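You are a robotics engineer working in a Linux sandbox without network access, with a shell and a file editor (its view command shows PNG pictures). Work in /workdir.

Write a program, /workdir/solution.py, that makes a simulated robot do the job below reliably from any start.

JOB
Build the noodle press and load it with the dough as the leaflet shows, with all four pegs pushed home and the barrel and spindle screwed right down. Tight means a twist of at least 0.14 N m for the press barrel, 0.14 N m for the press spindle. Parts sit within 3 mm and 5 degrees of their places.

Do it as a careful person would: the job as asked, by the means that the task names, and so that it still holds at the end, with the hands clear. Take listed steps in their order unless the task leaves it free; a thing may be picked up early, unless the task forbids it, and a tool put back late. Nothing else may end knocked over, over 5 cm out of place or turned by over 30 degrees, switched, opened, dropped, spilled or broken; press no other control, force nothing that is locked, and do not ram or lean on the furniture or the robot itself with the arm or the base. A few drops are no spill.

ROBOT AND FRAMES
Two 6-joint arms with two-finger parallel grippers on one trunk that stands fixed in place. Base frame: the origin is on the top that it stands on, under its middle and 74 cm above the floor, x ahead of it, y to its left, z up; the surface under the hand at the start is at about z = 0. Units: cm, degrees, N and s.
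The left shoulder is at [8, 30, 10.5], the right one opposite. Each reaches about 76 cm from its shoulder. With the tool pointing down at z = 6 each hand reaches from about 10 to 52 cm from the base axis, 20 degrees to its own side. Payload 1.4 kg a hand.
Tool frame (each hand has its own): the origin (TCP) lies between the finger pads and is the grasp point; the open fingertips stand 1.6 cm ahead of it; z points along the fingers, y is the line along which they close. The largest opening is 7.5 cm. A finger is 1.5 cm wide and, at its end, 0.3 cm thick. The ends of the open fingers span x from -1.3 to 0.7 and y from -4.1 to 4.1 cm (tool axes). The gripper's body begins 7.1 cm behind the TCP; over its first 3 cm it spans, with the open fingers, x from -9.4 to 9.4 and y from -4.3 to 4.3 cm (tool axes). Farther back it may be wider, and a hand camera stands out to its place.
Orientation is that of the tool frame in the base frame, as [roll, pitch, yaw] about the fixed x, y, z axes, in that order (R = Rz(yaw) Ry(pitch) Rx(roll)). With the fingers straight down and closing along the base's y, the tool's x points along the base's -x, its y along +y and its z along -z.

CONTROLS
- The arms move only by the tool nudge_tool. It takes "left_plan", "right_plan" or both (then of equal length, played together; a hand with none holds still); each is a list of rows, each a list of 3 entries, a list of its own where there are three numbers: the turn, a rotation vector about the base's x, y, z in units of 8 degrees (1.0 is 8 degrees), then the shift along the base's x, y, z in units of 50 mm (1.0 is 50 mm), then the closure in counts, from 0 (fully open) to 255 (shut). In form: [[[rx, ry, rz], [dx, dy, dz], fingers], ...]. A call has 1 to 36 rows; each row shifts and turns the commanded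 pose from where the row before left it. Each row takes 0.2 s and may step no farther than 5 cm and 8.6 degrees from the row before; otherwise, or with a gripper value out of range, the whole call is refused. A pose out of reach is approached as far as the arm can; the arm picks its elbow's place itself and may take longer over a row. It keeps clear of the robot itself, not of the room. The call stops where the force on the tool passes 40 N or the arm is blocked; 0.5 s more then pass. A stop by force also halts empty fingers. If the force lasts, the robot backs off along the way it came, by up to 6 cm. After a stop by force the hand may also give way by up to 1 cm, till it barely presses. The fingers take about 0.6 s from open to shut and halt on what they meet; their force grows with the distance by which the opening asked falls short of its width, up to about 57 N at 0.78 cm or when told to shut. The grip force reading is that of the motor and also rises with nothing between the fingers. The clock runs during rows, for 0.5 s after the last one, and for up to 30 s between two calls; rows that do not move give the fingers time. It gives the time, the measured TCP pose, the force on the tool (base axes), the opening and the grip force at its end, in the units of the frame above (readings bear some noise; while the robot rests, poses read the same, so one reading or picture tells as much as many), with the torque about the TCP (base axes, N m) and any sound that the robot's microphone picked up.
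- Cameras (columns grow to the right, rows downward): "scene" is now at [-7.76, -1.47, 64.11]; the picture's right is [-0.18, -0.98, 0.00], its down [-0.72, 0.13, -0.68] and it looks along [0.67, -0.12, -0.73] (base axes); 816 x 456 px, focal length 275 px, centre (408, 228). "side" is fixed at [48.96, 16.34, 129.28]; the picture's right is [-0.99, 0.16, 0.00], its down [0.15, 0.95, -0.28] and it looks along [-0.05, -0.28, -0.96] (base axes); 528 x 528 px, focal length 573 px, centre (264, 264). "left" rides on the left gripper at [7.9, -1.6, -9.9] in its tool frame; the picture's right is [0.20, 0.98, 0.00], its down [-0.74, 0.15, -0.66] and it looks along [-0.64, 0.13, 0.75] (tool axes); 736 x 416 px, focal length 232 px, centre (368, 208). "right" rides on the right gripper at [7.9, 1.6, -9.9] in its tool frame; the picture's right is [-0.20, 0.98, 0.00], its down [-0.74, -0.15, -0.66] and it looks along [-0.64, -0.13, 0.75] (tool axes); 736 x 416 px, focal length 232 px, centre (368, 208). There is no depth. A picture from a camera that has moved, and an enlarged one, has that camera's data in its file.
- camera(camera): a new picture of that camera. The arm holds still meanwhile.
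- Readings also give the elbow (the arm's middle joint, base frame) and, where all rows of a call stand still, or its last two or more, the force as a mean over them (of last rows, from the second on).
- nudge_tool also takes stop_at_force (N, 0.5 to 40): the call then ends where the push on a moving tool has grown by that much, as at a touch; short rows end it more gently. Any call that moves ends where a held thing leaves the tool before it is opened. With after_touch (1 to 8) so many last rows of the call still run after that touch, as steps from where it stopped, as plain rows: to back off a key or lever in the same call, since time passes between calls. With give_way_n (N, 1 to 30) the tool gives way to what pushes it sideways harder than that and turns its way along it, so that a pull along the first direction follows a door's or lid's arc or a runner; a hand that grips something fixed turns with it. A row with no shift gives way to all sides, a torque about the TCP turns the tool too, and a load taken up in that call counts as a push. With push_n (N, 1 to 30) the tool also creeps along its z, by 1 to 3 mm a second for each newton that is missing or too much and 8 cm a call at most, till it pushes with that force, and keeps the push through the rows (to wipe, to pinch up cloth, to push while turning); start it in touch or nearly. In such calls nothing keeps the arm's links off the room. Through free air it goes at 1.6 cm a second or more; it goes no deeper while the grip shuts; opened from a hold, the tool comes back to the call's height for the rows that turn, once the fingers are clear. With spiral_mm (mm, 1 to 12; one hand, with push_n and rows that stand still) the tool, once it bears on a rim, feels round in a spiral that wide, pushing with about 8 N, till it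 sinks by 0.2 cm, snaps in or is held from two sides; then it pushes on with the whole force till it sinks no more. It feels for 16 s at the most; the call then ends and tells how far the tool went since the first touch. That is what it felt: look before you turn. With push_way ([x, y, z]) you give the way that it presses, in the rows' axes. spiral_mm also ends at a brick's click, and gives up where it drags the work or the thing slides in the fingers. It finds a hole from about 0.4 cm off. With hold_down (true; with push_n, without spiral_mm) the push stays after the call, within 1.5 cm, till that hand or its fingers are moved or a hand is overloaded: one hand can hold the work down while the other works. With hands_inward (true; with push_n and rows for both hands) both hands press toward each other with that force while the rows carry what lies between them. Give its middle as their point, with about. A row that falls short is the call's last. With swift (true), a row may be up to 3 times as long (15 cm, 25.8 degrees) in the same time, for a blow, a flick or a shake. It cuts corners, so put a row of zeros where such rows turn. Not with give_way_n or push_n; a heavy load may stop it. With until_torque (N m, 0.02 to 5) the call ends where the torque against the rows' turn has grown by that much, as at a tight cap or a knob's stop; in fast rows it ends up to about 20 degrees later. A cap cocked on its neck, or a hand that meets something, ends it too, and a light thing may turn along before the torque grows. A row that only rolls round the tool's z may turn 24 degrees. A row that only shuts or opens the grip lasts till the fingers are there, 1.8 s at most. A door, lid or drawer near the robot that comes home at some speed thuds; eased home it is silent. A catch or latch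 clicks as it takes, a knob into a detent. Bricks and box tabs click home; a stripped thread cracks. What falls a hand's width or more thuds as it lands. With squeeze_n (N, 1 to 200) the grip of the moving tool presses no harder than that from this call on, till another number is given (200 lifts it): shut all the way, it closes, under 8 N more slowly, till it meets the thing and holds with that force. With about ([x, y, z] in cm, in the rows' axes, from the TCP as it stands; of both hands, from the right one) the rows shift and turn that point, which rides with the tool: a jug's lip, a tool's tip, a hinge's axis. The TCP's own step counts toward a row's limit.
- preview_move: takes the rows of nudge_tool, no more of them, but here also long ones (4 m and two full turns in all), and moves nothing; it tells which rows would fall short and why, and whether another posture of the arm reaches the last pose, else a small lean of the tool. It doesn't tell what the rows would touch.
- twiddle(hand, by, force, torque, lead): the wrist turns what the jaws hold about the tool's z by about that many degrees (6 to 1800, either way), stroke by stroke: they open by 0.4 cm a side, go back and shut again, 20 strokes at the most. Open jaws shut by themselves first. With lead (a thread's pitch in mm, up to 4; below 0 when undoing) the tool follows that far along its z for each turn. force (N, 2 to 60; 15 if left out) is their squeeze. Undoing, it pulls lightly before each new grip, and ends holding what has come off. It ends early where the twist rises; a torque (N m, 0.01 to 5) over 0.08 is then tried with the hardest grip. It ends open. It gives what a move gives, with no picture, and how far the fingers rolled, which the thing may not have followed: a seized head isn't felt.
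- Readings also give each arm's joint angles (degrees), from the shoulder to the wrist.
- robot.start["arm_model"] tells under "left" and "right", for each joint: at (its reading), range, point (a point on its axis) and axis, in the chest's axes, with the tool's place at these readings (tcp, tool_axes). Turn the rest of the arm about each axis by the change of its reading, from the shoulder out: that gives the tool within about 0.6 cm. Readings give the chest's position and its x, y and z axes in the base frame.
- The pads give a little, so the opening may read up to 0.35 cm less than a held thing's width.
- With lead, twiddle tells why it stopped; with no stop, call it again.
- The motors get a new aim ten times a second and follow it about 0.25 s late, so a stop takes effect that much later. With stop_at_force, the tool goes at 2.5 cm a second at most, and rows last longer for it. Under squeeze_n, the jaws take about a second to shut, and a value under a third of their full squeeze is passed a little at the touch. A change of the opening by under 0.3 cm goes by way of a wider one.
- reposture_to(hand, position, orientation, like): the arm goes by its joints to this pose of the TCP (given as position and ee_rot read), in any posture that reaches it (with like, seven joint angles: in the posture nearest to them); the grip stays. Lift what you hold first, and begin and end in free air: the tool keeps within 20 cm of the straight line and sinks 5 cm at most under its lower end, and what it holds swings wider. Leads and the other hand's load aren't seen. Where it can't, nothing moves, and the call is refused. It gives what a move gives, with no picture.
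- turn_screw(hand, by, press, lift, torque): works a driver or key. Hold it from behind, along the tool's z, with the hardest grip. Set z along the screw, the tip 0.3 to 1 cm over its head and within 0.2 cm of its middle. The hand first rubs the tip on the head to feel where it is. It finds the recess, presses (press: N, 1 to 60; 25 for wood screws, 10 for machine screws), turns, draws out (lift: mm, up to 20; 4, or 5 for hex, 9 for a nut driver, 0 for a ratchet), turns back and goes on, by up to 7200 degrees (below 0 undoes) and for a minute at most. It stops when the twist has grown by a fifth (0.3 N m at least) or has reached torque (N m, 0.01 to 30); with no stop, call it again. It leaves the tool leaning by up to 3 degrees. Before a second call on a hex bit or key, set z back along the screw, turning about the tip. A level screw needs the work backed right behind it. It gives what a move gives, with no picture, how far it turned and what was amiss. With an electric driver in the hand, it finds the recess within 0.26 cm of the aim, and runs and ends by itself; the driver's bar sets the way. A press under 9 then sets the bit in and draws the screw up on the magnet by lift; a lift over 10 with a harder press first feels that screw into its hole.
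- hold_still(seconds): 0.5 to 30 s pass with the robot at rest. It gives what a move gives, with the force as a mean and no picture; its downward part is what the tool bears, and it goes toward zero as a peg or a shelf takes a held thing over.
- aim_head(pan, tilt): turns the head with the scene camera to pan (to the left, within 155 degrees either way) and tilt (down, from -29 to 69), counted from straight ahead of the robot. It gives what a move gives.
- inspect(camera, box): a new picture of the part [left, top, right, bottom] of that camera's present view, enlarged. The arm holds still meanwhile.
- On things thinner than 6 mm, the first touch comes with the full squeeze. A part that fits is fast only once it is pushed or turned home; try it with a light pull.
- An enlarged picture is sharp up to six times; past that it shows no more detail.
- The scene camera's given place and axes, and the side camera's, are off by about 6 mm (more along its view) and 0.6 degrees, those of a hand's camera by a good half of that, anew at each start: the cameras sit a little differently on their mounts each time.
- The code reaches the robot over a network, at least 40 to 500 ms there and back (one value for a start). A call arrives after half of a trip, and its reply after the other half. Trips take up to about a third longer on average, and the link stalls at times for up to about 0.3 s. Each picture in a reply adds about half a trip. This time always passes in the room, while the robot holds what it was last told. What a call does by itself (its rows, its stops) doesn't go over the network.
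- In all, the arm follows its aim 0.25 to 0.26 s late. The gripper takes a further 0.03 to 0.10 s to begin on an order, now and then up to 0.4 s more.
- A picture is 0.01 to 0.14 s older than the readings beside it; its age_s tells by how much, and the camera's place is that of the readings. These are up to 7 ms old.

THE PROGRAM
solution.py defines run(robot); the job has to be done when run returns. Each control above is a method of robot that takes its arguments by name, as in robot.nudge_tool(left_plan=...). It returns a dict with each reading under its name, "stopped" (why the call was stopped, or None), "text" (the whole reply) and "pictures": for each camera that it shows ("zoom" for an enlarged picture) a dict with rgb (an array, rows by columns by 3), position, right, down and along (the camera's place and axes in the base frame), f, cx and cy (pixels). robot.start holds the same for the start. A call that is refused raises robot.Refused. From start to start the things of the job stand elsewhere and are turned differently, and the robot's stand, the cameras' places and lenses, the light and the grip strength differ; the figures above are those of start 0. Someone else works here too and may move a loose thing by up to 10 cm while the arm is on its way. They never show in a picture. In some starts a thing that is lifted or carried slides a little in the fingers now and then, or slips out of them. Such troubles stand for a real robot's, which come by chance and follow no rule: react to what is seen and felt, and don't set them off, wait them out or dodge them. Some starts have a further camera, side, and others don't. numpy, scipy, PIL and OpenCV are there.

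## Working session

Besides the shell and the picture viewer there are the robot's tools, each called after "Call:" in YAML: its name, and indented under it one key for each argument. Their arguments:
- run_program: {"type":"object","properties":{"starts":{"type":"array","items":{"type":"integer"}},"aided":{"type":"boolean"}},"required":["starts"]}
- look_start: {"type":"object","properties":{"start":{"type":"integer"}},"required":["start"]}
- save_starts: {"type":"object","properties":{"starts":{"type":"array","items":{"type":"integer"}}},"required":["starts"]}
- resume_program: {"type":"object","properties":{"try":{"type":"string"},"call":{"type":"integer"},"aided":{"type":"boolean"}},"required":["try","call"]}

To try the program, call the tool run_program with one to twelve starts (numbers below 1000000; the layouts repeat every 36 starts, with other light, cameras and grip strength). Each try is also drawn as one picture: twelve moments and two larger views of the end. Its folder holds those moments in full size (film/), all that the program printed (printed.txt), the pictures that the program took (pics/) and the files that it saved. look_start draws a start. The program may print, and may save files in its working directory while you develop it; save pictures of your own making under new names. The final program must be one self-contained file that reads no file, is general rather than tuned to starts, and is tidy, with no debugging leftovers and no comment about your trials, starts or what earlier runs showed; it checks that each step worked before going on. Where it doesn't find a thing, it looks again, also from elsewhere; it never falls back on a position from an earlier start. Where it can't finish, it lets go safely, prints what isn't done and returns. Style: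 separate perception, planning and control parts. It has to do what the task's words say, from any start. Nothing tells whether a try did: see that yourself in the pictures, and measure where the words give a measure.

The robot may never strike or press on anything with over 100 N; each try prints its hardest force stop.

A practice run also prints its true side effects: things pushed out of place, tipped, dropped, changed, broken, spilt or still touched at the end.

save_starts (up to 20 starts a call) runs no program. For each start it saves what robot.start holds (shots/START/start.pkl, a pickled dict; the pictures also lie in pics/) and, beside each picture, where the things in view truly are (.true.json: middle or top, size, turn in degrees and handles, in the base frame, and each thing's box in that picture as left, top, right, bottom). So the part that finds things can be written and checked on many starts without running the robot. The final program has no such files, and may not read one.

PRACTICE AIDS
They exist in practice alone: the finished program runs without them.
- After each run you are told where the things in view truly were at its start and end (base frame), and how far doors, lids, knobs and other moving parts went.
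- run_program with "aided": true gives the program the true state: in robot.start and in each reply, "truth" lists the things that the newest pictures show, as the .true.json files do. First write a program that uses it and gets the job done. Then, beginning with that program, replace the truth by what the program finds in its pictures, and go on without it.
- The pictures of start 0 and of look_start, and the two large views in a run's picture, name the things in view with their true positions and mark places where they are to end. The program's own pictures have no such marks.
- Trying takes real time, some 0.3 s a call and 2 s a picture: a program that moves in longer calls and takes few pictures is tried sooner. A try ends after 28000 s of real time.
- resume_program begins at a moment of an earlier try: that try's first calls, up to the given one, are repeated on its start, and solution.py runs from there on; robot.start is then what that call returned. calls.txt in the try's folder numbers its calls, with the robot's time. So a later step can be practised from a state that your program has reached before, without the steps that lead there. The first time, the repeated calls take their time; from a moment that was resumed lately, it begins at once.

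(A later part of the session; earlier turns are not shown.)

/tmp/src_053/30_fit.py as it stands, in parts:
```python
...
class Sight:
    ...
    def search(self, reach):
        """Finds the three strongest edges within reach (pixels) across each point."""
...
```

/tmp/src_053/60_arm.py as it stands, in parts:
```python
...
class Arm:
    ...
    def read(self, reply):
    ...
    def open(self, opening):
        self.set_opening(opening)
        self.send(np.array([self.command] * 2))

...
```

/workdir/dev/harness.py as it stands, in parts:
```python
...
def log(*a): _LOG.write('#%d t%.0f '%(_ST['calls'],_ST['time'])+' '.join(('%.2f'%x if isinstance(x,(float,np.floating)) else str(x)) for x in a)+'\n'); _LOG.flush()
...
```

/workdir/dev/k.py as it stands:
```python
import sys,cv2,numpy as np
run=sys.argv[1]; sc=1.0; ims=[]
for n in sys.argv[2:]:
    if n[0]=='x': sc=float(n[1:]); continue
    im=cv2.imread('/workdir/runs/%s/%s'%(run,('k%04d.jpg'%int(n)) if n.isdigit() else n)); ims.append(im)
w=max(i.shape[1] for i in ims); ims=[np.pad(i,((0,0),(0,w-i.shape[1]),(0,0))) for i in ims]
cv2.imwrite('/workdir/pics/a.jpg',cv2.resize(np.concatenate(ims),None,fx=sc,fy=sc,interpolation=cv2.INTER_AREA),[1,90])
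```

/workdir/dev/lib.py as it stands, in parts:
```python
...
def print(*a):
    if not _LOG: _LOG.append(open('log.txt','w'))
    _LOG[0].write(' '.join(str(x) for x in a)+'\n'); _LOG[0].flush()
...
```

```bash
cd /workdir; cat > /tmp/pm.py <<'E'
import re,glob,sys,numpy as np
kind=sys.argv[1]
out=[]
for f in sorted(glob.glob('runs/04[37]_start*/log.txt')+glob.glob('runs/053_start*/log.txt')):
    L=open(f).read().split('\n')
    for i,l in enumerate(L):
        if re.search('PUSHED.*%s True'%kind,l):
            m=re.search(r'mv (\w) \w+ \((\S+) (\S+) (\S+) y(\S+) t(\S+)\) miss \[(\S+) (\S+) (\S+) \| (\S+) (\S+) (\S+)\] F \[(.*?)\]',L[i-1] if ' mv ' in L[i-1] else L[i-2])
            if not m: continue
            a=np.radians(float(m[5])+180); d=np.array([np.cos(a),np.sin(a)]); v=np.array([float(m[7]),float(m[8])])
            if kind=='beam': d=np.array([1,0])
            w=sum('WIGGLE' in x for x in L[max(0,i-12):i])
            print(f[5:16],m[1],'along %.2f across %.2f z %s'%(v@d,v@[-d[1],d[0]],m[9]),'wig',w,m[13]); out.append((v@d,v@[-d[1],d[0]]))
print(np.mean(out,0),np.std(out,0))
E
python /tmp/pm.py post; python /tmp/pm.py beam;  python /tmp/pm.py spindle; python /tmp/pm.py bed | tail -1;  python /tmp/pm.py die | tail -1
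```

```text
043_start0/ l along 0.16 across 0.12 z 0.46 wig 1 -0.1, 0.0, -0.8
043_start0/ l along 0.06 across 0.14 z 0.09 wig 1 0.2, 0.0, 1.0
043_start1/ l along 0.03 across 0.04 z 0.18 wig 0 0.2, -1.1, -0.2
043_start1/ l along 0.10 across -0.05 z 0.19 wig 1 0.4, -0.1, 0.1
043_start10 l along -0.01 across 0.00 z 0.16 wig 0 -0.4, -0.4, 0.2
043_start10 l along 0.16 across -0.06 z 0.24 wig 1 -1.8, 0.2, 1.3
043_start13 l along 0.10 across 0.09 z 0.27 wig 1 0.4, -0.9, -1.6
043_start13 l along 0.20 across 0.06 z 0.38 wig 0 -0.7, 1.0, 2.0
043_start17 l along 0.05 across -0.00 z 0.15 wig 1 0.6, 1.0, -0.5
043_start17 l along 0.12 across 0.10 z 0.18 wig 1 -0.6, 0.7, 0.0
043_start2/ l along -0.04 across 0.08 z 0.17 wig 0 0.3, 0.1, 1.0
043_start2/ l along 0.05 across 0.16 z 0.17 wig 1 0.4, 0.1, -1.0
043_start24 l along 0.05 across 0.02 z 0.23 wig 0 0.0, -0.9, -1.5
043_start24 l along 0.16 across -0.06 z 0.19 wig 1 -0.1, -1.5, 1.1
043_start4/ l along -0.02 across 0.05 z 0.13 wig 0 0.3, -0.5, 1.2
043_start4/ l along 0.03 across 0.03 z 0.12 wig 0 -1.4, 0.3, 1.4
043_start7/ l along 0.08 across 0.07 z 0.16 wig 0 0.0, 0.1, 0.0
043_start7/ l along 0.25 across -0.01 z 0.20 wig 1 0.3, -1.1, 0.9
043_start8/ l along 0.10 across 0.04 z 0.23 wig 0 -0.2, 0.6, 0.3
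043_start8/ r along 0.04 across -0.06 z 0.29 wig 0 -0.4, 0.3, -0.2
047_start13 l along 0.07 across 0.09 z 0.29 wig 1 0.3, 0.2, -0.1
047_start13 l along 0.08 across 0.09 z 0.16 wig 0 -1.1, 0.3, 1.4
047_start17 l along -0.02 across -0.10 z 0.18 wig 1 0.0, -0.6, 0.7
047_start2/ l along 0.10 across 0.12 z 0.19 wig 1 -0.6, -2.3, 2.4
047_start2/ l along 0.04 across 0.06 z 0.17 wig 0 -1.3, 1.1, 0.9
047_start22 l along 0.09 across 0.01 z 0.15 wig 0 0.2, 0.2, -1.6
047_start22 l along 0.24 across -0.00 z 0.48 wig 1 -4.0, -0.7, 4.1
047_start24 l along 0.01 across -0.01 z 0.20 wig 0 -0.5, -0.2, 0.9
047_start24 l along 0.10 across 0.04 z 0.23 wig 1 -0.7, -0.2, 1.1
047_start7/ l along -0.05 across 0.07 z 0.15 wig 0 -0.1, -0.4, -1.0
047_start7/ l along 0.07 across 0.05 z 0.17 wig 0 -1.7, -0.4, 3.1
053_start39 l along 0.15 across 0.05 z 0.51 wig 0 -1.0, -0.5, 2.3
053_start39 l along 0.08 across -0.04 z 0.19 wig 1 0.4, -0.7, -0.2
053_start41 l along 0.00 across 0.00 z 0.19 wig 0 0.6, 0.2, 1.6
053_start41 l along 0.07 across 0.06 z 0.17 wig 1 0.1, 0.1, 1.4
053_start42 l along 0.20 across 0.11 z 0.20 wig 1 -0.5, -1.1, -0.9
053_start42 l along 0.09 across 0.02 z 0.11 wig 1 0.0, 0.3, 0.8
053_start45 l along 0.05 across -0.02 z 0.14 wig 0 0.1, 0.9, -0.2
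053_start45 l along 0.08 across 0.06 z 0.27 wig 0 -2.5, -0.6, 2.7
053_start47 l along 0.19 across -0.13 z 0.26 wig 1 -0.1, 0.4, 0.8
053_start47 r along 0.32 across -0.10 z 0.33 wig 1 -0.1, -1.3, -0.7
053_start50 l along -0.03 across 0.04 z 0.12 wig 0 0.1, 0.0, 0.1
053_start50 l along 0.16 across 0.10 z 0.25 wig 1 0.3, 0.9, -1.3
053_start54 l along 0.07 across -0.03 z 0.30 wig 0 0.5, -0.2, 0.7
053_start54 l along 0.22 across -0.03 z 0.40 wig 0 0.0, 0.4, 2.0
053_start55 l along 0.08 across -0.00 z 0.19 wig 1 -0.9, 0.6, 2.2
053_start55 l along 0.06 across 0.04 z 0.08 wig 0 0.3, -0.2, -1.1
053_start56 l along -0.02 across 0.05 z 0.16 wig 0 -0.4, 0.2, -0.9
053_start56 l along 0.09 across 0.02 z 0.37 wig 1 0.0, 0.5, 0.8
053_start61 r along 0.00 across 0.02 z 0.47 wig 1 -0.7, -1.7, 0.8
053_start61 l along 0.11 across -0.00 z 0.15 wig 1 0.2, 1.1, 0.9
[0.08629959 0.02758332] [0.07955086 0.06262608]
043_start0/ r along 0.12 across 0.01 z 0.17 wig 1 -0.2, 0.3, -1.1
043_start1/ l along 0.02 across 0.05 z 0.25 wig 0 -0.2, -0.4, 2.4
043_start10 l along 0.02 across 0.05 z 0.25 wig 0 0.5, -0.7, 0.4
043_start13 r along 0.00 across 0.00 z 0.21 wig 0 1.3, 0.2, -0.2
043_start17 r along 0.09 across -0.05 z 0.23 wig 1 0.5, -0.4, 0.2
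043_start2/ r along 0.10 across -0.06 z 0.23 wig 0 0.5, 1.0, -0.5
043_start24 l along 0.15 across 0.06 z 0.21 wig 1 1.0, 0.1, 0.8
043_start4/ l along 0.03 across 0.03 z 0.20 wig 0 1.4, -0.6, -0.5
043_start7/ l along 0.18 across -0.03 z 0.16 wig 1 0.8, 0.3, 0.4
043_start8/ l along 0.04 across -0.02 z 0.28 wig 0 0.3, 0.9, -0.2
047_start13 r along 0.09 across 0.02 z 0.17 wig 0 0.3, 0.2, 1.1
047_start2/ r along 0.12 across 0.02 z 0.19 wig 0 0.9, 0.7, -0.4
047_start22 l along 0.03 across -0.07 z 0.27 wig 0 -0.2, 0.5, 1.8
047_start7/ l along 0.08 across -0.03 z 0.25 wig 0 0.2, 0.2, 0.2
053_start39 l along 0.03 across 0.00 z 0.23 wig 0 0.7, -0.4, 1.3
053_start41 l along 0.07 across 0.07 z 0.27 wig 0 0.1, 0.6, -1.1
053_start42 r along 0.08 across 0.02 z 0.17 wig 0 -0.2, 0.3, -0.2
053_start45 r along 0.01 across 0.01 z 0.27 wig 0 1.1, -0.2, 0.2
053_start47 l along 0.25 across -0.01 z 0.43 wig 1 1.5, 1.1, 0.6
053_start50 r along -0.01 across 0.15 z 0.20 wig 1 0.3, 0.5, -0.3
053_start54 r along 0.15 across 0.01 z 0.41 wig 1 1.3, -1.1, -0.2
053_start56 r along 0.05 across 0.06 z 0.27 wig 0 0.0, 1.1, 0.5
053_start61 l along 0.14 across 0.00 z 0.21 wig 1 1.0, -0.6, 1.0
[0.08      0.0126087] [0.06351994 0.04738532]
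043_start0/ r along 0.13 across -0.02 z 0.29 wig 1 0.8, -0.6, -0.4
043_start1/ r along 0.23 across 0.01 z 0.34 wig 1 1.2, 1.1, 0.9
043_start10 r along 0.18 across -0.14 z 0.34 wig 1 2.2, 2.6, 0.7
043_start13 r along 0.08 across 0.06 z 0.41 wig 0 0.7, 0.6, 0.2
043_start17 r along 0.13 across 0.06 z 0.36 wig 1 1.9, 0.5, 0.8
043_start24 r along 0.05 across 0.00 z 0.28 wig 0 1.1, 1.0, -0.7
043_start4/ r along 0.27 across -0.01 z 0.27 wig 1 1.1, 1.1, -1.2
043_start7/ l along 0.10 across 0.04 z 0.30 wig 1 0.4, 0.6, 0.6
043_start8/ l along 0.11 across 0.05 z 0.38 wig 1 0.3, -0.4, -0.7
047_start13 r along 0.09 across -0.07 z 0.36 wig 0 1.4, 1.3, 1.1
047_start2/ r along 0.26 across -0.20 z 0.21 wig 1 2.4, 0.5, 1.4
047_start22 r along 0.27 across 0.03 z 0.28 wig 1 0.2, 0.8, -0.4
047_start7/ l along 0.26 across 0.04 z 0.34 wig 1 0.0, -1.0, -0.9
053_start39 r along 0.15 across -0.12 z 0.26 wig 1 0.1, 1.5, 1.0
053_start41 r along 0.28 across 0.03 z 0.29 wig 1 1.3, 2.1, 1.5
053_start42 r along 0.14 across -0.06 z 0.34 wig 0 1.2, 0.4, 0.4
053_start45 r along 0.29 across -0.02 z 0.32 wig 1 1.2, 1.5, -0.1
053_start47 l along 0.28 across -0.01 z 0.24 wig 1 0.7, -0.8, 0.0
053_start50 r along 0.16 across -0.11 z 0.40 wig 0 0.7, 0.4, 0.1
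053_start54 r along 0.26 across -0.11 z 0.33 wig 1 1.2, 0.9, -0.8
053_start56 r along 0.14 across -0.09 z 0.35 wig 0 1.1, 1.4, 0.7
[ 0.18298397 -0.02965841] [0.07671298 0.07387235]
[ 0.0426309  -0.00492827] [0.06000009 0.06250046]
[ 0.1690389  -0.01595686] [0.11781304 0.11694151]
```

```bash
cd /workdir; cat dev/tl.py; grep STATE runs/053_start47/log.txt | cut -c1-60 | head -20; grep STATE runs/053_start61/log.txt | head -3; awk '/^#66 /,/^#140 /' runs/053_start61/log.txt | grep -v "shake\|route" | cut -c1-190 | head -50
```

```text
def truth_now(job,cam='scene'):
    r=job.robot.camera(camera=cam); return r.get('truth') or []
def rel(job,tag,names):
    tr=truth_now(job); b=[t for t in tr if t['name']=='press base']
    if not b: return
    b=b[0]; yaw=yaw_of(job.press.T); yb=yaw+wrap(b['yaw']-yaw,180); B=shift(*b['centre'][:2],0)@rot_z(yb); out=[]
    for t in tr:
        p=apply(inverse(B),t['centre'])
        if any(n in t['name'] for n in names) and abs(p[0])<13 and abs(p[1])<6: out.append('%s(%.2f %.2f %.1f y%+.0f t%.0f)'%(t['name'].split()[-1],*p,wrap(t['yaw']-yb,180),t['tilt']))
    log('TRUTH',tag,'yaw %.0f'%yb,*sorted(out))
wrapm(Builder,'push_home',lambda s,r,dt,seat: rel(s,'after '+seat.name,['peg','post','beam','bed']))
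wrapm(Builder,'screw_down',lambda s,r,dt,seat: rel(s,'after '+seat.name,['peg','post','beam','bed','barrel','spindle']))
wrapm(Builder,'fit_part',lambda s,r,dt,seat: rel(s,'fitted '+seat.name,['peg','post','beam','bed']) if seat.kind in (SPINDLE,BEAM) else None)
def _bd(s,f):
    rel(s,'before lowering',['dough','barrel']); P=inverse(s.press.T)@f.arm.tool@f.part.T; log('   believed',ps(P),'tool heading',azimuth((inverse(s.press.T)@f.arm.tool)[:3,2]))
wrapm(Builder,'lower_dough',lambda s,r,dt,f: rel(s,'lowered',['dough','barrel']),_bd)
_fb0=find_bar
def find_bar(sights,sp,proof):
    if proof>.5 and sp.T[2,3]<10:
        o=[]
        for turn in np.arange(-90,90,6):
            pose=Estimate(sp.T@rot_z(turn)); bars=[Sight(x.view,SPINDLE_BAR,pose,[*x.others,(x.shape,pose)]) for x in sights]; _fit0(bars,(.18,))
            w=sum(b.weights.sum() for b in bars); o.append((turn,w,sum(b.weights@b.support for b in bars)/max(w,1)))
        log('  BAR',*['%d:%.0f*%.2f'%x for x in o if abs(x[0])<13 or x[2]>.45])
    return _fb0(sights,sp,proof)
#36 t61 STATE ready real 140 rss 354
#66 t140 STATE base real 218 rss 354
#106 t212 STATE s00 real 304 rss 354
#214 t410 STATE s01 real 529 rss 354
#238 t460 STATE s02 real 574 rss 354
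#267 t513 STATE s03 real 628 rss 354
#289 t552 STATE s04 real 664 rss 354
#301 t581 STATE t04 real 684 rss 354
#336 t657 STATE s05 real 754 rss 354
#347 t681 STATE t05 real 771 rss 354
#369 t722 STATE s06 real 805 rss 354
#392 t765 STATE s07 real 851 rss 354
#490 t962 STATE t07 real 1145 rss 354
#519 t1017 STATE s08 real 1225 rss 354
#538 t1049 STATE s09 real 1270 rss 354
#702 t1312 STATE s10 real 1718 rss 427
#727 t1358 STATE s11 real 1777 rss 427
#741 t1389 STATE t11 real 1812 rss 427
#763 t1429 STATE s12 real 1867 rss 427
#775 t1451 STATE t12 real 1890 rss 427
#33 t64 STATE ready real 181 rss 340
#49 t126 STATE base real 225 rss 340
#176 t382 STATE s00 real 521 rss 582
```

```bash
cd /workdir; python dev/k.py 053_start47 82 135 158
```

```text
(no output)
```

View /workdir/pics/a.jpg

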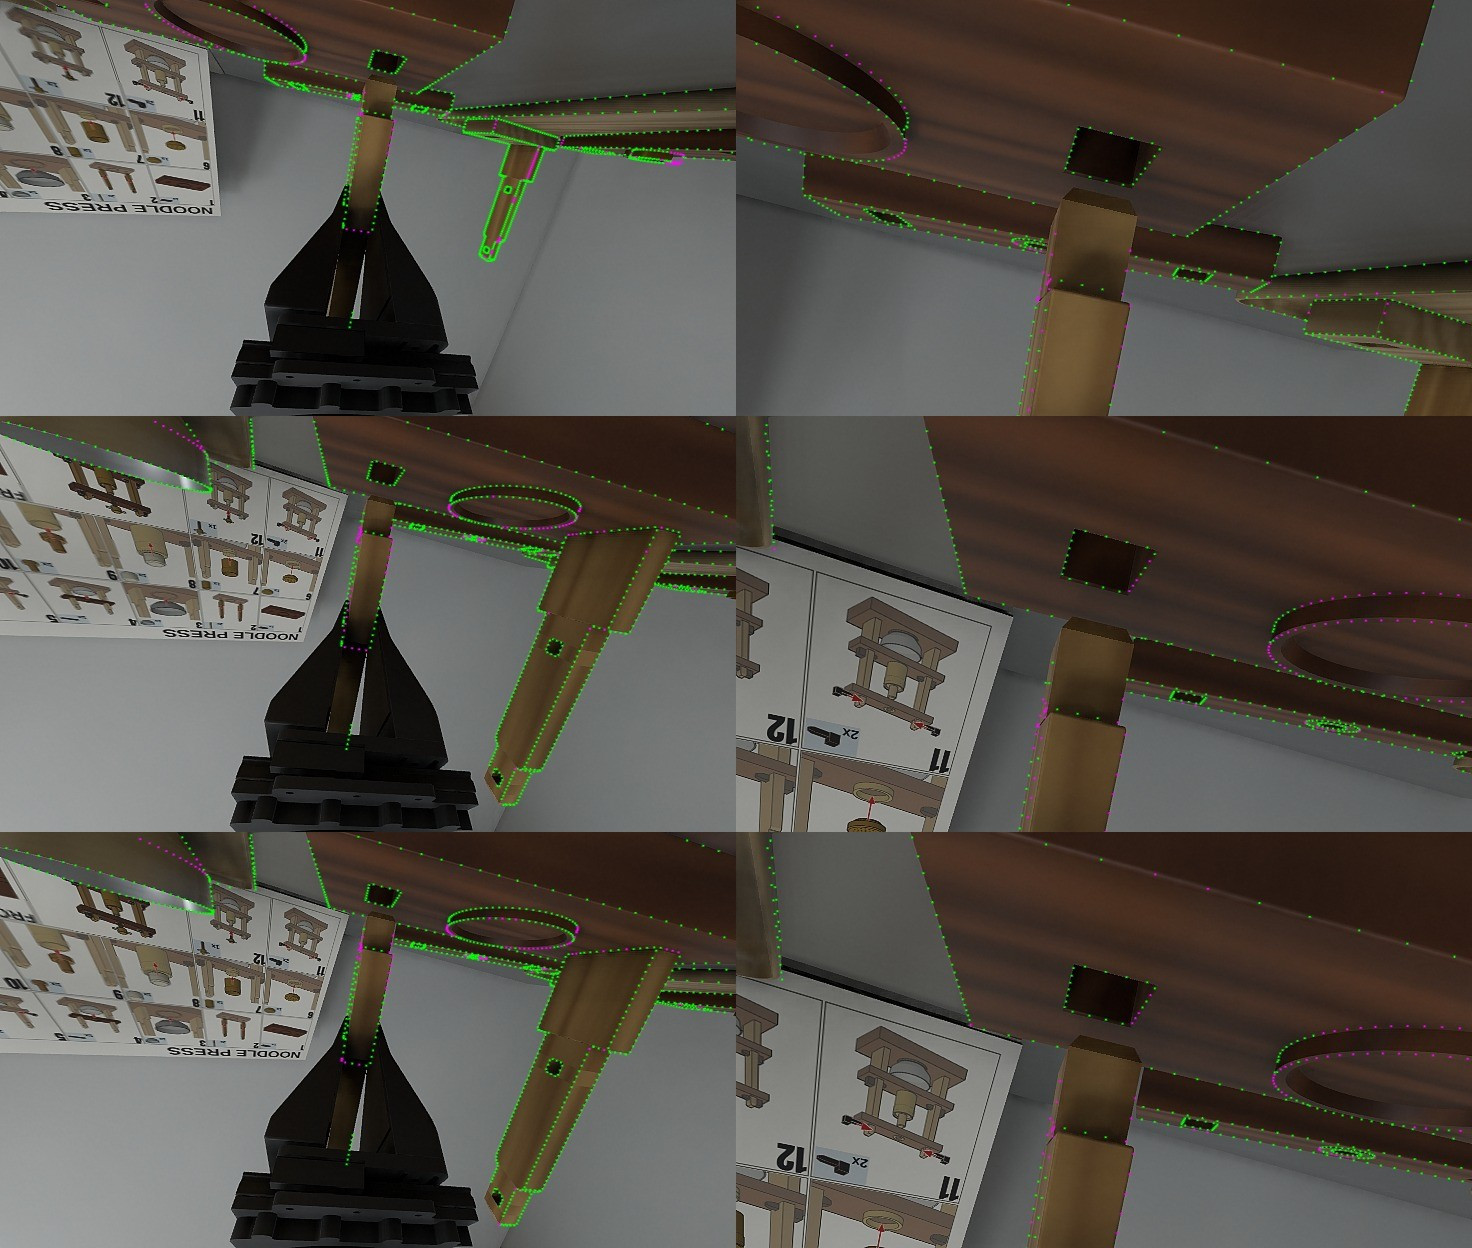

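```bash
cd /workdir; awk -F'[# ]' '$2>=50 && $2<=178' runs/053_start61/log.txt | grep -v "shake\|route" | cut -c1-200 | head -42; awk -F'[# ]' '$2>=135 && $2<=178' runs/053_start61/log.txt | grep -v "shake\|route\| mv" | cut -c1-200; ls runs/053_start61/k00[6-9]*
```

```text
#50 t131    mv l free (40.03 32.36 9.46 y171.3 t115.1) miss [0.06 -0.05 0.10 | -0.3 -0.1 -0.4] F [-0.3, 0.5, 1.7] M [-0.01, 0.02, -0.02] op 3.44 
#51 t131   LOOK k0051 left True q mera=0.81 sure=0.86 tool [0.28 -0.05 -0.16 | -0.2 -0.1 -0.1] post[-0.10 -0.03 0.07 | -0.2 -0.1 0.6]  cpu 0.2
#52 t134    mv l free (42.04 31.81 8.09 y172.3 t115.3) miss [-0.19 -0.05 -0.20 | -0.3 0.2 -0.2] F [-0.7, 0.3, -0.7] M [0.0, 0.05, 0.0] op 3.44 
#54 t138    mv l free (43.58 31.54 7.34 y172.2 t115.2) miss [-0.15 -0.11 -0.24 | -0.2 0.1 -0.1] F [-1.0, 0.0, -0.3] M [0.02, -0.04, 0.02] op 3.44 
#55 t139    mv l free (43.88 31.64 7.70 y172.0 t114.8) miss [0.15 -0.01 0.13 | -0.2 -0.3 0.0] F [-0.1, -1.1, 0.4] M [0.0, -0.02, -0.01] op 3.44 
#56 t140    shut left (200.0, 0.0) 1.54 58.20
#57 t143    mv l free (43.85 31.55 11.17 y171.7 t115.1) miss [0.00 -0.08 0.15 | 0.2 -0.0 0.3] F [0.4, 0.6, -0.5] M [0.0, 0.01, -0.02] op 1.54 
#58 t151    mv l free (31.48 -8.55 11.21 y-168.8 t114.9) miss [-0.04 0.01 0.04 | -0.4 0.1 -0.5] F [0.2, 0.6, -0.4] M [0.0, 0.03, 0.01] op 1.55 
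#60 t151   LOOK k0060 left True q held=0.67 mera=0.76 sure=0.73 tool [0.03 -0.03 -0.01 | 0.0 0.0 -0.1] base[-0.10 -0.06 -0.01 | 0.1 0.1 -0.3] held [0.41 -0.03 -0.04 | -0.2 1.4 -0.1] cpu 0.6
#61 t153    mv l free (31.35 -8.63 11.49 y-170.3 t113.2) miss [-0.14 -0.03 0.10 | 0.2 0.0 -0.2] F [0.1, -0.2, -1.4] M [0.0, 0.02, 0.03] op 1.55 
#63 t153   LOOK k0063 left True q held=0.69 mera=0.76 sure=0.73 tool [0.00 -0.01 -0.01 | -0.0 0.0 -0.0] base[-0.01 0.00 0.00 | 0.0 0.0 0.0] held [-0.35 0.02 0.07 | 0.2 -1.2 0.2] cpu 0.6
#64 t156    mv l free (31.58 -8.66 10.91 y-168.9 t114.5) miss [0.13 -0.03 -0.22 | -0.0 0.0 0.4] F [0.1, 2.1, -0.7] M [-0.02, 0.0, -0.01] op 1.55 
#67 t158   LOOK k0067 left True q held=0.68 mera=0.76 sure=0.74 tool [-0.02 -0.03 0.00 | 0.0 -0.0 -0.1] base[0.03 0.02 0.00 | -0.0 0.0 0.0] held [0.02 -0.01 -0.18 | -0.4 -0.2 0.0] cpu 0.5
#68 t160    mv l free (31.73 -8.48 10.98 y-169.7 t114.8) miss [0.07 0.02 -0.11 | 0.3 0.2 0.2] F [0.4, -1.2, -0.9] M [0.0, 0.0, 0.02] op 1.55 
#70 t160   LOOK k0070 left True q held=0.65 mera=0.76 sure=0.72 tool [-0.04 -0.07 -0.01 | 0.0 0.0 -0.1] base[0.04 0.02 -0.01 | 0.0 0.0 0.1] held [-0.07 -0.04 -0.43 | -1.6 -6.7 0.2] cpu 0.5
#71 t163    mv l free (32.82 -7.92 10.65 y-169.9 t121.5) miss [-0.02 0.18 -0.30 | 0.5 0.2 -0.1] F [0.1, 0.2, -2.3] M [0.01, 0.01, 0.03] op 1.55 
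#73 t167    mv l free (32.87 -8.24 10.70 y-168.4 t121.4) miss [0.03 -0.13 0.50 | -0.4 -0.1 -0.0] F [-0.8, -0.6, 0.1] M [0.03, -0.01, 0.01] op 1.55 
#78 t178    mv l CONT (32.89 -8.25 10.28 y-168.8 t120.0) miss [0.06 -0.14 1.54 | -0.1 -1.4 -0.4] F [-0.8, 0.2, 4.6] M [0.09, 0.01, 0.01] op 1.55 
#80 t188    mv l CONT (33.44 -8.21 10.30 y-166.9 t119.2) miss [0.60 -0.10 1.00 | -0.5 -2.3 0.6] F [0.2, -1.1, 2.6] M [-0.02, -0.06, -0.02] op 1.55 
#80 t188  WIGGLE first post 1.55 dist 2.59
#81 t189    mv l CONT (33.43 -8.22 10.25 y-167.0 t119.0) miss [0.59 -0.10 1.51 | -0.4 -2.5 0.5] F [-0.5, 0.7, 5.2] M [0.05, -0.07, -0.02] op 1.55 
#81 t189  PUSHED first post False dist 2.54
#82 t191    mv l CONT (32.89 -7.54 10.51 y-171.5 t122.0) miss [0.04 0.57 -0.43 | 1.5 0.8 0.2] F [-1.2, 0.4, -1.2] M [0.0, 0.01, 0.01] op 1.55 
#84 t191   LOOK k0084 left True q held=0.74 mera=0.77 sure=0.72 tool [-0.06 -0.07 0.01 | 0.0 -0.0 -0.2] base[-0.02 -0.04 -0.00 | 0.1 0.0 0.1] held [0.02 -0.00 -0.12 | -0.1 0.1 -0.0] cpu 0.5
#85 t193    mv l free (32.92 -7.69 10.50 y-171.9 t121.8) miss [-0.01 0.45 -0.39 | 1.5 0.7 -0.3] F [0.4, -0.6, -0.7] M [-0.01, 0.02, 0.03] op 1.55 
#90 t200   LOOK k0090 left True q held=0.74 mera=0.78 sure=0.73 tool [-0.00 0.00 -0.01 | 0.0 0.0 -0.0] base[-0.04 0.01 0.01 | -0.1 -0.0 -0.2] held [-0.00 -0.00 -0.01 | 0.0 0.0 0.0] cpu 0.5
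#91 t203    mv l free (32.84 -8.35 10.50 y-169.5 t121.2) miss [-0.03 -0.23 0.36 | 0.0 -0.1 -0.3] F [0.7, -0.4, 0.8] M [0.05, 0.05, -0.01] op 1.55 
#96 t214    mv l CONT (32.93 -8.23 10.23 y-169.0 t119.8) miss [0.07 -0.10 1.54 | 0.0 -1.4 -0.2] F [-2.6, -1.0, 8.0] M [0.15, 0.08, 0.06] op 1.55 
#98 t224    mv l CONT (33.36 -8.19 10.29 y-167.2 t119.5) miss [0.50 -0.08 1.04 | -0.7 -1.8 0.3] F [-0.9, 0.6, 3.2] M [0.03, -0.04, -0.02] op 1.55 
#98 t224  WIGGLE first post 1.55 dist 2.62
#99 t225    mv l CONT (33.36 -8.19 10.25 y-166.9 t119.4) miss [0.50 -0.07 1.56 | -0.8 -2.0 0.3] F [-0.5, -0.3, 5.4] M [0.08, -0.05, 0.04] op 1.55 
#99 t225  PUSHED first post False dist 2.58
#100 t227    mv l CONT (32.89 -7.67 10.50 y-171.3 t122.0) miss [0.02 0.44 -0.40 | 1.1 0.9 -0.0] F [-0.3, 1.0, -0.6] M [0.01, 0.02, 0.08] op 1.55 
#102 t227   LOOK k0102 left True q held=0.73 mera=0.78 sure=0.71 tool [-0.02 -0.01 0.03 | 0.0 -0.1 -0.1] base[0.02 -0.01 0.00 | 0.0 -0.0 0.1] held [0.00 0.00 0.02 | -0.0 -0.0 -0.0] cpu 0.6
#103 t229    mv l free (32.89 -7.73 10.54 y-171.5 t122.1) miss [-0.01 0.40 -0.36 | 1.2 1.0 -0.2] F [0.1, -0.4, 0.7] M [0.05, 0.02, -0.02] op 1.55 
#108 t236   LOOK k0108 left True q held=0.76 mera=0.77 sure=0.74 tool [-0.01 -0.01 -0.02 | 0.0 0.1 -0.0] base[-0.01 0.03 -0.00 | -0.0 -0.0 -0.1] held [0.21 0.01 0.09 | -0.0 0.1 0.0] cpu 0.3
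#109 t238    mv l free (32.91 -8.21 10.53 y-168.8 t121.1) miss [0.03 -0.11 0.14 | -0.2 -0.1 -0.0] F [0.0, -1.1, -0.1] M [0.01, 0.06, 0.02] op 1.55 
#114 t250    mv l CONT (32.94 -8.14 10.32 y-168.7 t119.5) miss [0.06 -0.04 1.38 | 0.1 -1.7 -0.1] F [-1.6, 0.3, 3.9] M [0.11, 0.0, -0.02] op 1.55 
#116 t259    mv l CONT (33.47 -8.28 10.37 y-166.4 t119.1) miss [0.59 -0.18 1.03 | -0.8 -2.3 0.5] F [-0.4, -0.1, 2.5] M [0.03, -0.09, 0.03] op 1.55 
#116 t259  WIGGLE first post 1.40 dist 2.46
#117 t260    mv l CONT (33.45 -8.29 10.32 y-166.2 t118.8) miss [0.57 -0.19 1.38 | -0.9 -2.5 0.6] F [-0.6, -0.7, 3.8] M [0.07, -0.08, 0.02] op 1.55 
#117 t260  PUSHED first post False dist 2.41
#135 t296 MISHAP Mishap the first post does not go in insert < fit_part < do_step < insist
#138 t304   LOOK k0138 left True q held=0.70 mera=0.79 tool [-0.02 0.12 -0.01 | -0.0 0.1 -0.0]  held [-0.03 0.04 0.11 | -0.0 -0.2 0.4] cpu 0.4
#152 t321   REVIEW missing ['post'] cpu 0.8
#152 t321   FOUND [('post', '(17.45 -16.89 2.65 y19.1 t86.1)')] cpu 7.8
#152 t321  PLAN right post (17.45 -16.89 2.65 y19.1 t86.1) cost 3.2 grip 2 w1.6 tool tilt 21 head -72 put None cpu 0.0
#154 t336   IDENTIFY post 0.78 -> 0.78 (17.46 -17.39 2.65 y18.7 t84.7) cpu 1.2
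#154 t336   LOOK k0154 right True q mera=0.74 sure=0.78 sure=0.64 sure=0.64 sure=0.55 sure=0.61 sure=0.74 sure=0.64 sure=0.69 sure=0.71 tool [0.02 -0.05 0.10 | -0.2 0.1 0.1] post[0.02 -0.50 -0.01 | -2
#157 t343    shut right (200.0, 0.0) 1.55 58.20
#161 t352   LOOK k0161 right True q held=0.65 mera=0.80 sure=0.79 tool [0.15 -0.07 -0.02 | -0.1 -0.1 -0.1] base[0.14 0.02 -0.03 | 0.0 -0.0 0.2] held [1.13 0.05 -0.56 | -0.4 8.3 0.4] cpu 0.7
#164 t356   LOOK k0164 right True q held=0.76 mera=0.80 sure=0.79 tool [0.07 -0.04 0.00 | 0.0 -0.0 -0.1] base[0.07 0.03 -0.03 | -0.1 -0.1 0.1] held [-0.01 -0.01 0.03 | 0.0 -0.1 -0.0] cpu 0.3
#169 t372  WIGGLE first post 0.81 dist 0.93
#171 t376  PUSHED first post True dist 0.19
#176 t382   CHECK k0176 first post q mera=0.80 sure=0.78 sure=0.84 [0.01 -0.01 0.02 | -0.0 -0.0 0.1] (-7.99 -0.01 0.72 y-179.9 t0.0) True
#176 t382 STATE s00 real 521 rss 582
#176 t382  PLAN left post (44.43 22.51 0.52 y-98.8 t0.3) cost 1.4 grip 0 w1.6 tool tilt 60 head -9 put None cpu 0.0
runs/053_start61/k0060.jpg
runs/053_start61/k0063.jpg
runs/053_start61/k0067.jpg
runs/053_start61/k0070.jpg
runs/053_start61/k0084.jpg
runs/053_start61/k0090.jpg
```

```bash
cd /workdir; cat > /tmp/hs.py <<'E'
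import re,glob,sys,numpy as np
for f in sorted(glob.glob('runs/0[45]*_start*/log.txt')):
    kind=None
    for l in open(f):
        m=re.search(r'PLAN (?:left|right) (\w+)',l)
        if m: kind=m[1]
        m=re.search(r'LOOK (k\d+) \w+ (\w+) q held=(\S+).* held \[(\S+) (\S+) (\S+) \| (\S+) (\S+) (\S+)\]',l)
        if m:
            v=np.array(m.groups()[3:],float)
            if np.linalg.norm(v[:3])>0.38 or np.abs(v[3:]).max()>2.5 or float(m[3])<0.6: print(f[5:16],m[1],kind,m[2],m[3],v)
E
python /tmp/hs.py; cat src/30_fit.py | sed -n 95,284p
```

```text
040_start10 k0074 bowl True 0.78 [-0.92  0.18 -0.13  1.    0.1  -0.  ]
040_start10 k0231 peg True 0.74 [-2.6  -0.   -0.45 -1.1   0.1   0.  ]
040_start16 k0439 dough True 0.59 [-0.09  0.02 -0.09  0.3   0.1  -0.3 ]
040_start19 k0120 bowl True 0.59 [-0.29 -0.21 -0.06  1.7   0.4  -0.7 ]
040_start19 k0480 dough True 0.57 [-0.06 -0.04 -0.09 -0.4  -0.5   0.4 ]
040_start19 k0504 plunger True 0.82 [-0.  -0.   0.4 -0.  -1.1 -0. ]
040_start21 k0134 bowl True 0.63 [-0.29  0.23  0.17 -0.9  -1.1   1.2 ]
040_start21 k0411 dough True 0.59 [-0.04  0.04 -0.06  0.4  -0.4  -0.4 ]
040_start22 k0466 beam True 0.78 [ 0.56 -0.01  0.68 -0.3   0.5   0.2 ]
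040_start22 k0571 spindle True 0.69 [-0.28 -0.04  0.29 -0.8  -0.3  -0.4 ]
040_start23 k0079 bowl True 0.70 [-1.24  0.    0.13  0.2   0.7  -0.4 ]
040_start23 k0153 bowl True 0.61 [-0.41  0.26  0.09 -1.1  -0.3   0.8 ]
040_start24 k0346 die True 0.81 [ 0.09  0.04  0.09 -3.1  -0.    1.8 ]
040_start24 k0846 peg True 0.58 [ 0.15  0.06 -0.61  8.4  -9.3   0.1 ]
040_start24 k0849 peg True 0.52 [ 0.04  0.    0.13 -0.1   0.    0.9 ]
040_start25 k0061 post True 0.60 [ 0.13 -0.13 -0.58 -3.    0.1  -0.3 ]
040_start25 k0095 post True 0.59 [ 1.38 -0.03 -1.23 -0.1  22.2  -1.1 ]
040_start25 k0551 dough True 0.57 [-0.06  0.05 -0.07  0.1   0.3  -0.1 ]
040_start25 k0720 spindle True 0.62 [-0.14 -0.12  0.34 -1.4   4.2  -0.7 ]
040_start25 k0724 spindle True 0.65 [ 0.    0.12 -0.35 -5.8  -6.6  -4.2 ]
042_start7/ k0538 dough True 0.52 [-0.39  0.02  0.3  -0.   -0.1  -0.  ]
043_start1/ k0111 bowl True 0.59 [-0.33  0.25  0.05 -0.7   0.7   1.5 ]
043_start1/ k0391 dough True 0.57 [-0.08  0.   -0.09  0.3   0.2  -0.3 ]
043_start1/ k0399 dough True 0.56 [-0.01 -0.01 -0.01  0.    0.1  -0.  ]
043_start10 k0061 bowl True 0.74 [-0.66  0.08  0.    0.3   1.1  -0.5 ]
043_start13 k0107 bowl True 0.59 [-0.22 -0.23 -0.37 -0.1   1.9  -3.7 ]
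043_start13 k0609 spindle True 0.73 [ 0.06  0.05 -0.42  0.7  -0.5   0.6 ]
043_start17 k0484 dough True 0.52 [ 0.03  0.05  0.1   1.    1.3  -0.6 ]
043_start4/ k0067 bowl True 0.59 [-1.14 -0.03  0.05  1.1   0.3  -0.1 ]
043_start4/ k0069 bowl True 0.62 [ 0.34  0.24 -0.37 -0.3   3.   -0.  ]
043_start7/ k0435 dough True 0.52 [-0.05  0.01 -0.07  0.1   0.1  -0.  ]
043_start7/ k0438 dough True 0.53 [ 0.  0.  0.  0.  0. -0.]
043_start7/ k0580 spindle True 0.67 [-0.26  0.19  0.27 -0.6  -0.5   1.  ]
047_start13 k0109 bowl True 0.57 [ 0.04  0.02 -0.04  0.4   0.1  -0.2 ]
047_start13 k0405 dough True 0.57 [-0.03  0.04 -0.01 -0.1   0.5   0.1 ]
047_start17 k0099 post True 0.57 [-0.23 -0.05 -0.13  0.4  -0.1  -0.5 ]
047_start17 k0117 post True 0.59 [-0.01  0.02 -0.02 -0.2  -0.    0.2 ]
047_start2/ k0425 dough True 0.54 [-0.04  0.02 -0.03 -0.2   0.5   0.1 ]
047_start22 k0611 spindle True 0.63 [-0.24 -0.13  0.44  1.3  -0.9   0.3 ]
047_start7/ k0552 spindle True 0.82 [-0.41  0.07 -0.68 -0.2   0.2   0.9 ]
047_start7/ k0600 spindle True 0.66 [ 0.4   0.    0.55  0.7  -0.2  -0.2 ]
049_start24 k0582 spindle True 0.66 [-0.57 -0.2   1.67  0.3  -3.6  -0.4 ]
049_start24 k0585 spindle True 0.71 [-0.16  0.15 -1.02 -0.8   0.6   0.1 ]
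052_start36 k0089 post False 0.71 [ 1.15  0.03  0.19 -3.4  -1.1  -0.9 ]
052_start36 k0103 post True 0.70 [ 0.28  0.12 -0.33 -0.5   0.    1.3 ]
052_start36 k0107 post True 0.70 [ 2.26 -0.05 -0.31 -0.2   7.1  -0.7 ]
052_start38 k0068 post False 0.28 [0. 0. 0. 0. 0. 0.]
052_start38 k0071 post True 0.49 [-1.36 -0.29 -1.7  -1.1  -3.7  -6.2 ]
052_start40 k0074 bowl True 0.63 [-0.87 -0.22 -0.14 -0.1  -0.3  -0.2 ]
052_start40 k0174 post True 0.71 [-0.24 -0.07  0.33 -0.3  -0.   -0.1 ]
052_start40 k0191 post True 0.84 [-0.04  0.08  0.37 -0.6  -0.2   0.4 ]
052_start43 k0094 post True 0.58 [ 0.08 -0.01 -0.07  0.   -0.1   0.  ]
052_start43 k0100 post True 0.59 [-0.07  0.    0.11 -0.2  -2.4   0.1 ]
052_start49 k0067 post True 0.64 [ 0.09 -0.06 -0.07 -2.6   0.   -1.3 ]
052_start49 k0076 post True 0.71 [-1.96  0.25 -0.58 -0.7   0.   -0.3 ]
052_start49 k0084 post True 0.73 [-0.48  0.01  1.08 -0.3  -5.8   0.1 ]
052_start53 k0075 post True 0.69 [ 1.87 -0.1  -0.24 -1.7  -0.   -0.6 ]
053_start39 k0112 post True 0.68 [ 1.74 -0.1   0.31  0.1   6.6  -0.3 ]
053_start42 k0145 bowl True 0.71 [-0.06  0.31  0.23 -2.   -0.4   2.2 ]
053_start45 k0102 post True 0.72 [ 1.49 -0.04  0.86  0.8   4.   -0.6 ]
053_start47 k0132 post True 0.78 [-0.01  0.01  0.4  -0.2   0.2   0.3 ]
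053_start47 k0502 dough True 0.59 [-0.05  0.08 -0.03  0.5   0.3  -0.5 ]
053_start47 k0551 beam False 0.72 [1.52 0.01 0.78 0.1  8.7  0.2 ]
053_start47 k0590 beam False 0.73 [ 0.72 -0.01  0.47 -0.    5.5   0.2 ]
053_start47 k0643 beam False 0.66 [ 0.47 -0.01  0.4  -0.1   4.2  -0.  ]
053_start50 k0393 dough True 0.56 [-0.01 -0.04 -0.01 -0.5   0.5   0.3 ]
053_start50 k0697 peg True 0.74 [ -0.2   -0.11   0.79   1.1  -10.4    0.1 ]
053_start54 k0633 spindle True 0.65 [-0.3  -0.    0.33 -1.   -0.5   0.  ]
053_start55 k0079 bowl True 0.72 [-1.11 -0.09 -0.19 -1.5   0.6   0.2 ]
053_start56 k0127 bowl True 0.59 [-0.02 -0.24  0.39  1.9   1.3  -0.2 ]
053_start61 k0060 post True 0.67 [ 0.41 -0.03 -0.04 -0.2   1.4  -0.1 ]
053_start61 k0070 post True 0.65 [-0.07 -0.04 -0.43 -1.6  -6.7   0.2 ]
053_start61 k0161 post True 0.65 [ 1.13  0.05 -0.56 -0.4   8.3   0.4 ]
        """How strong an edge there is at these pixels along these tangents."""
        cells = np.clip((pixels + 0.5) / self.cell + 1, 0, np.array(self.maps.shape[:0:-1]) - 1).astype(int)
        ways = np.round(np.arctan2(tangents[..., 0], -tangents[..., 1]) / np.pi * self.DIRECTIONS).astype(int)
        return self.maps[ways % self.DIRECTIONS, cells[..., 1], cells[..., 0]].astype(np.float32)


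def sample(image, pixels):
    """The image's values at pixels given as an array of shape (rows, columns, 2)."""
    return cv2.remap(image, pixels.astype(np.float32), None, cv2.INTER_LINEAR, borderMode=cv2.BORDER_REPLICATE)


class Sight:
    """One shape as one view shows it."""
    CONTRAST = 9.0      # a step of so many grey levels counts as half an edge

    def __init__(self, view, shape, pose, others=()):
        self.view, self.shape, self.pose = view, shape, pose
        self.others = others           # (shape, estimate) of fitted things that may hide this one

    def trace(self):
        """Works out which edge points are in sight, and their normals in the picture."""
        view, T = self.view, self.pose.T
        eye = apply(inverse(T), view.eye)
        points, tangents, weights = self.shape.edges(eye)
        world = apply(T, points)
        pixels = view.project(world)
        along = view.project(world + 0.1 * tangents @ T[:3, :3].T) - pixels
        stretch = np.linalg.norm(along, axis=1) * view.local(world)[:, 2] / (0.1 * view.f)
        keep = np.flatnonzero(view.inside(pixels) & (view.local(world)[:, 2] > 2) & (stretch > 0.15))
        keep = keep[~self.shape.hides(eye, points[keep])]
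        keep = keep[~self.hidden(world[keep])]
        self.points, self.pixels = points[keep], pixels[keep]
        self.along = unit(along[keep])
        self.normals = self.along[:, ::-1] * [-1, 1]
        outline = self.shape.on_outline(eye, self.points, tangents[keep])
        self.weights = np.where(outline, 1.0, 0.6 * weights[keep]) * np.minimum(stretch[keep] + 0.2, 1)
        self.support = np.zeros(len(keep))
        return len(keep)

    def hidden(self, points):
        """Which points lie behind other things."""
        hidden = self.view.covered(points)
        for shape, other in self.others:
            back = inverse(other.T)
            hidden |= shape.hides(apply(back, self.view.eye), apply(back, points))
        return hidden

    def search(self, reach):
        """Finds the three strongest edges within reach (pixels) across each point."""
        step = max(reach / 8, 0.6)
        count = int(np.ceil(reach / step)) + 3
        offsets = np.arange(-count, count + 1) * step
        image = self.view.smooth(step * 0.8)
        line = self.pixels[:, None] + offsets[None, :, None] * self.normals[:, None]
        values = sum(sample(image, line + k * max(step, 1.5) * self.along[:, None]) / (3 * View.FINE) for k in (-1, 0, 1))
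        rise = np.linalg.norm(values[:, 4:] + values[:, 3:-1] - values[:, 1:-3] - values[:, :-4], axis=2) / 2
        left, mid, right = rise[:, :-2], rise[:, 1:-1], rise[:, 2:]
        peaks = np.where((mid >= left) & (mid > right), mid, 0)
        fine = 0.5 * (left - right) / np.minimum(left - 2 * mid + right, -1e-3)
        best = np.argsort(-peaks, axis=1)[:, :3]
        found = np.take_along_axis(peaks, best, 1)
        self.offsets = np.take_along_axis(offsets[3:-3] + np.clip(fine, -0.5, 0.5) * step, best, 1)
        self.strengths = (found / (found + self.CONTRAST)) ** 2

    def equations(self, sigma):
        """Residuals, their weights, and their gradients with respect to the world points."""
        view = self.view
        world = apply(self.pose.T, self.points)
        local = view.local(world)
        residuals = np.sum((view.project(world) - self.pixels) * self.normals, 1)[:, None] - self.offsets
        likely = self.strengths * np.exp(-0.5 * (residuals / sigma) ** 2)
        share = likely / (likely.sum(1, keepdims=True) + 0.08)
        self.support = share.sum(1)
        residual = (share * residuals).sum(1) / np.maximum(self.support, 1e-9)
        slope = np.c_[self.normals, -np.sum(self.normals * local[:, :2], 1) / local[:, 2]] * view.f / local[:, 2:]
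        return world, residual, self.weights * self.support, slope @ view.camera.T[:3, :3].T

    def quality(self):
        """The share of the outline and of the marked edges that the picture bears out."""
        if self.weights.sum() < 6:
            return 0.0
        return float(self.weights @ self.support / self.weights.sum())

    def scale(self):
        return self.view.pixels_per_cm(apply(self.pose.T, self.shape.vertices().mean(0)))


def fit(sights, reaches=(0.4, 0.2, 0.1), priors=None):
    """Moves the unknown poses of things and cameras till the models lie on the pictures' edges.

    Each estimate ends with its new covariance. priors maps an estimate to the pose that it
    is expected at, if that is not where it begins."""
    unknown = []
    for sight in sights:
        for estimate in (sight.pose, sight.view.camera):
            if estimate.cov is not None and estimate not in unknown:
                unknown.append(estimate)
    slot = {estimate: slice(6 * k, 6 * k + 6) for k, estimate in enumerate(unknown)}
    expected = {estimate: (priors or {}).get(estimate, estimate.T).copy() for estimate in unknown}
    stiffness = {estimate: np.linalg.inv(estimate.cov) for estimate in unknown}
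    size = 6 * len(unknown)
    H = None
    for stage, reach in enumerate(reaches):
        seen = [sight for sight in sights if sight.trace()]
        pixels = [max(reach * sight.scale(), 2.4 + 1.2 * (len(reaches) - 1 - stage)) for sight in seen]
        for sight, span in zip(seen, pixels):
            sight.search(span)
        for share in (0.6, 0.45, 0.35, 0.3):
            H, g = np.zeros((size, size)), np.zeros(size)
            for estimate in unknown:
                H[slot[estimate], slot[estimate]] = stiffness[estimate]
                g[slot[estimate]] = stiffness[estimate] @ step_between(expected[estimate], estimate.T)
            for sight, span in zip(seen, pixels):
                world, residual, weight, slope = sight.equations(share * span)
                J = np.zeros((len(world), size))
                for estimate, sign in ((sight.pose, 1), (sight.view.camera, -1)):
                    if estimate in slot:
                        J[:, slot[estimate]] = sign * np.c_[np.cross(world - estimate.T[:3, 3], slope), slope]
                weight = weight / (0.9 ** 2 + (0.04 * sight.scale()) ** 2)
                H += J.T @ (J * weight[:, None])
                g += J.T @ (weight * residual)
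            if size:
                step = -np.linalg.solve(H, g)
                for estimate in unknown:
                    estimate.T = moved(estimate.T, step[slot[estimate]])
    if size:
        cov = np.linalg.inv(H)
        for estimate in unknown:
            estimate.cov = cov[slot[estimate], slot[estimate]]
    return [sight.quality() for sight in sights]


def align(sights, estimate, count=1200):
    """Searches all that its covariance allows for the pose of a camera or thing that lays the sights on edges."""
    sights = [sight for sight in sights if sight.trace()]
    if not sights:
        return
    view, random = sights[0].view, np.random.default_rng(0)
    points = np.concatenate([apply(sight.pose.T, sight.points) for sight in sights])
    tangents, weights = (np.concatenate([getattr(sight, name) for sight in sights]) for name in ('along', 'weights'))
    chosen = random.permutation(len(points))[:350]
    points, tangents, weights = points[chosen], tangents[chosen], weights[chosen]
    root = np.linalg.cholesky(estimate.cov)

    def pixels(draws):
        motions = moved(estimate.T, draws @ root.T) @ inverse(estimate.T)
        return view.project(apply(inverse(motions) if estimate is view.camera else motions, points))

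    draws = np.r_[np.zeros((1, 6)), 1.2 * random.normal(size=(count, 6))]
    scatter = np.median(np.linalg.norm(pixels(draws[:50]) - view.project(points), axis=-1))
    for width in (0.45, 0.3, 0.2, 0.12, 0.07):
        edges = view.edge_map(np.clip(0.3 * width * scatter, 1.5, 8))
        score = edges.at(pixels(draws), tangents) @ weights / (weights.sum() + 10) - 0.002 * np.sum(draws ** 2, 1)
        best = draws[np.argsort(-score)[:count // 30]]
        draws = np.r_[best, np.repeat(best, 12, 0) + width * random.normal(size=(12 * len(best), 6))]
    estimate.T = moved(estimate.T, root @ best[0])


def find_bar(sights, spindle, proof):
    """Turns the spindle about its axis to where the views show its bar, and fits it there.

    A turn far from the expected one needs the share proof of the bar's edges borne out."""
    turns, scores = np.arange(-90, 90, 6), []
    for turn in turns:
        pose, expected = Estimate(spindle.T @ rot_z(turn)), abs(turn) < 15
        bars = [Sight(sight.view, SPINDLE_BAR, pose, [*sight.others, (sight.shape, pose)]) for sight in sights]
        fit(bars, (0.18,))
        scores.append(sum(bar.weights @ (bar.support - (0.4 if expected else proof)) for bar in bars) + 3 * expected)
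    spindle.T = spindle.T @ rot_z(turns[np.argmax(scores)])
    axis = np.r_[spindle.T[:3, 2], 0, 0, 0]
    spindle.cov = spread(0.05, 0.03) + np.outer(axis, axis) * (5 * RAD) ** 2
    quality = fit(sights, (0.18, 0.09))[-1]
    spindle.cov = None
    return quality


def locate(sights, estimate, doubts, reaches, good=0.74):
    """Fits one thing to its sights; while that fits badly, wider doubts are searched. Gives the quality."""
    start, results = estimate.T, []
    for stage, doubt in enumerate(doubts):
        estimate.T, estimate.cov = start, doubt
        if stage:
            align(sights[-1:], estimate, 400)
        results.append((fit(sights, reaches, {estimate: start})[-1] - 0.02 * stage, estimate.T))
        if results[-1][0] > good:
            break
    quality, estimate.T = max(results, key=lambda result: result[0])
    estimate.cov = None
    fit(sights, reaches[-1:])
    return quality
```

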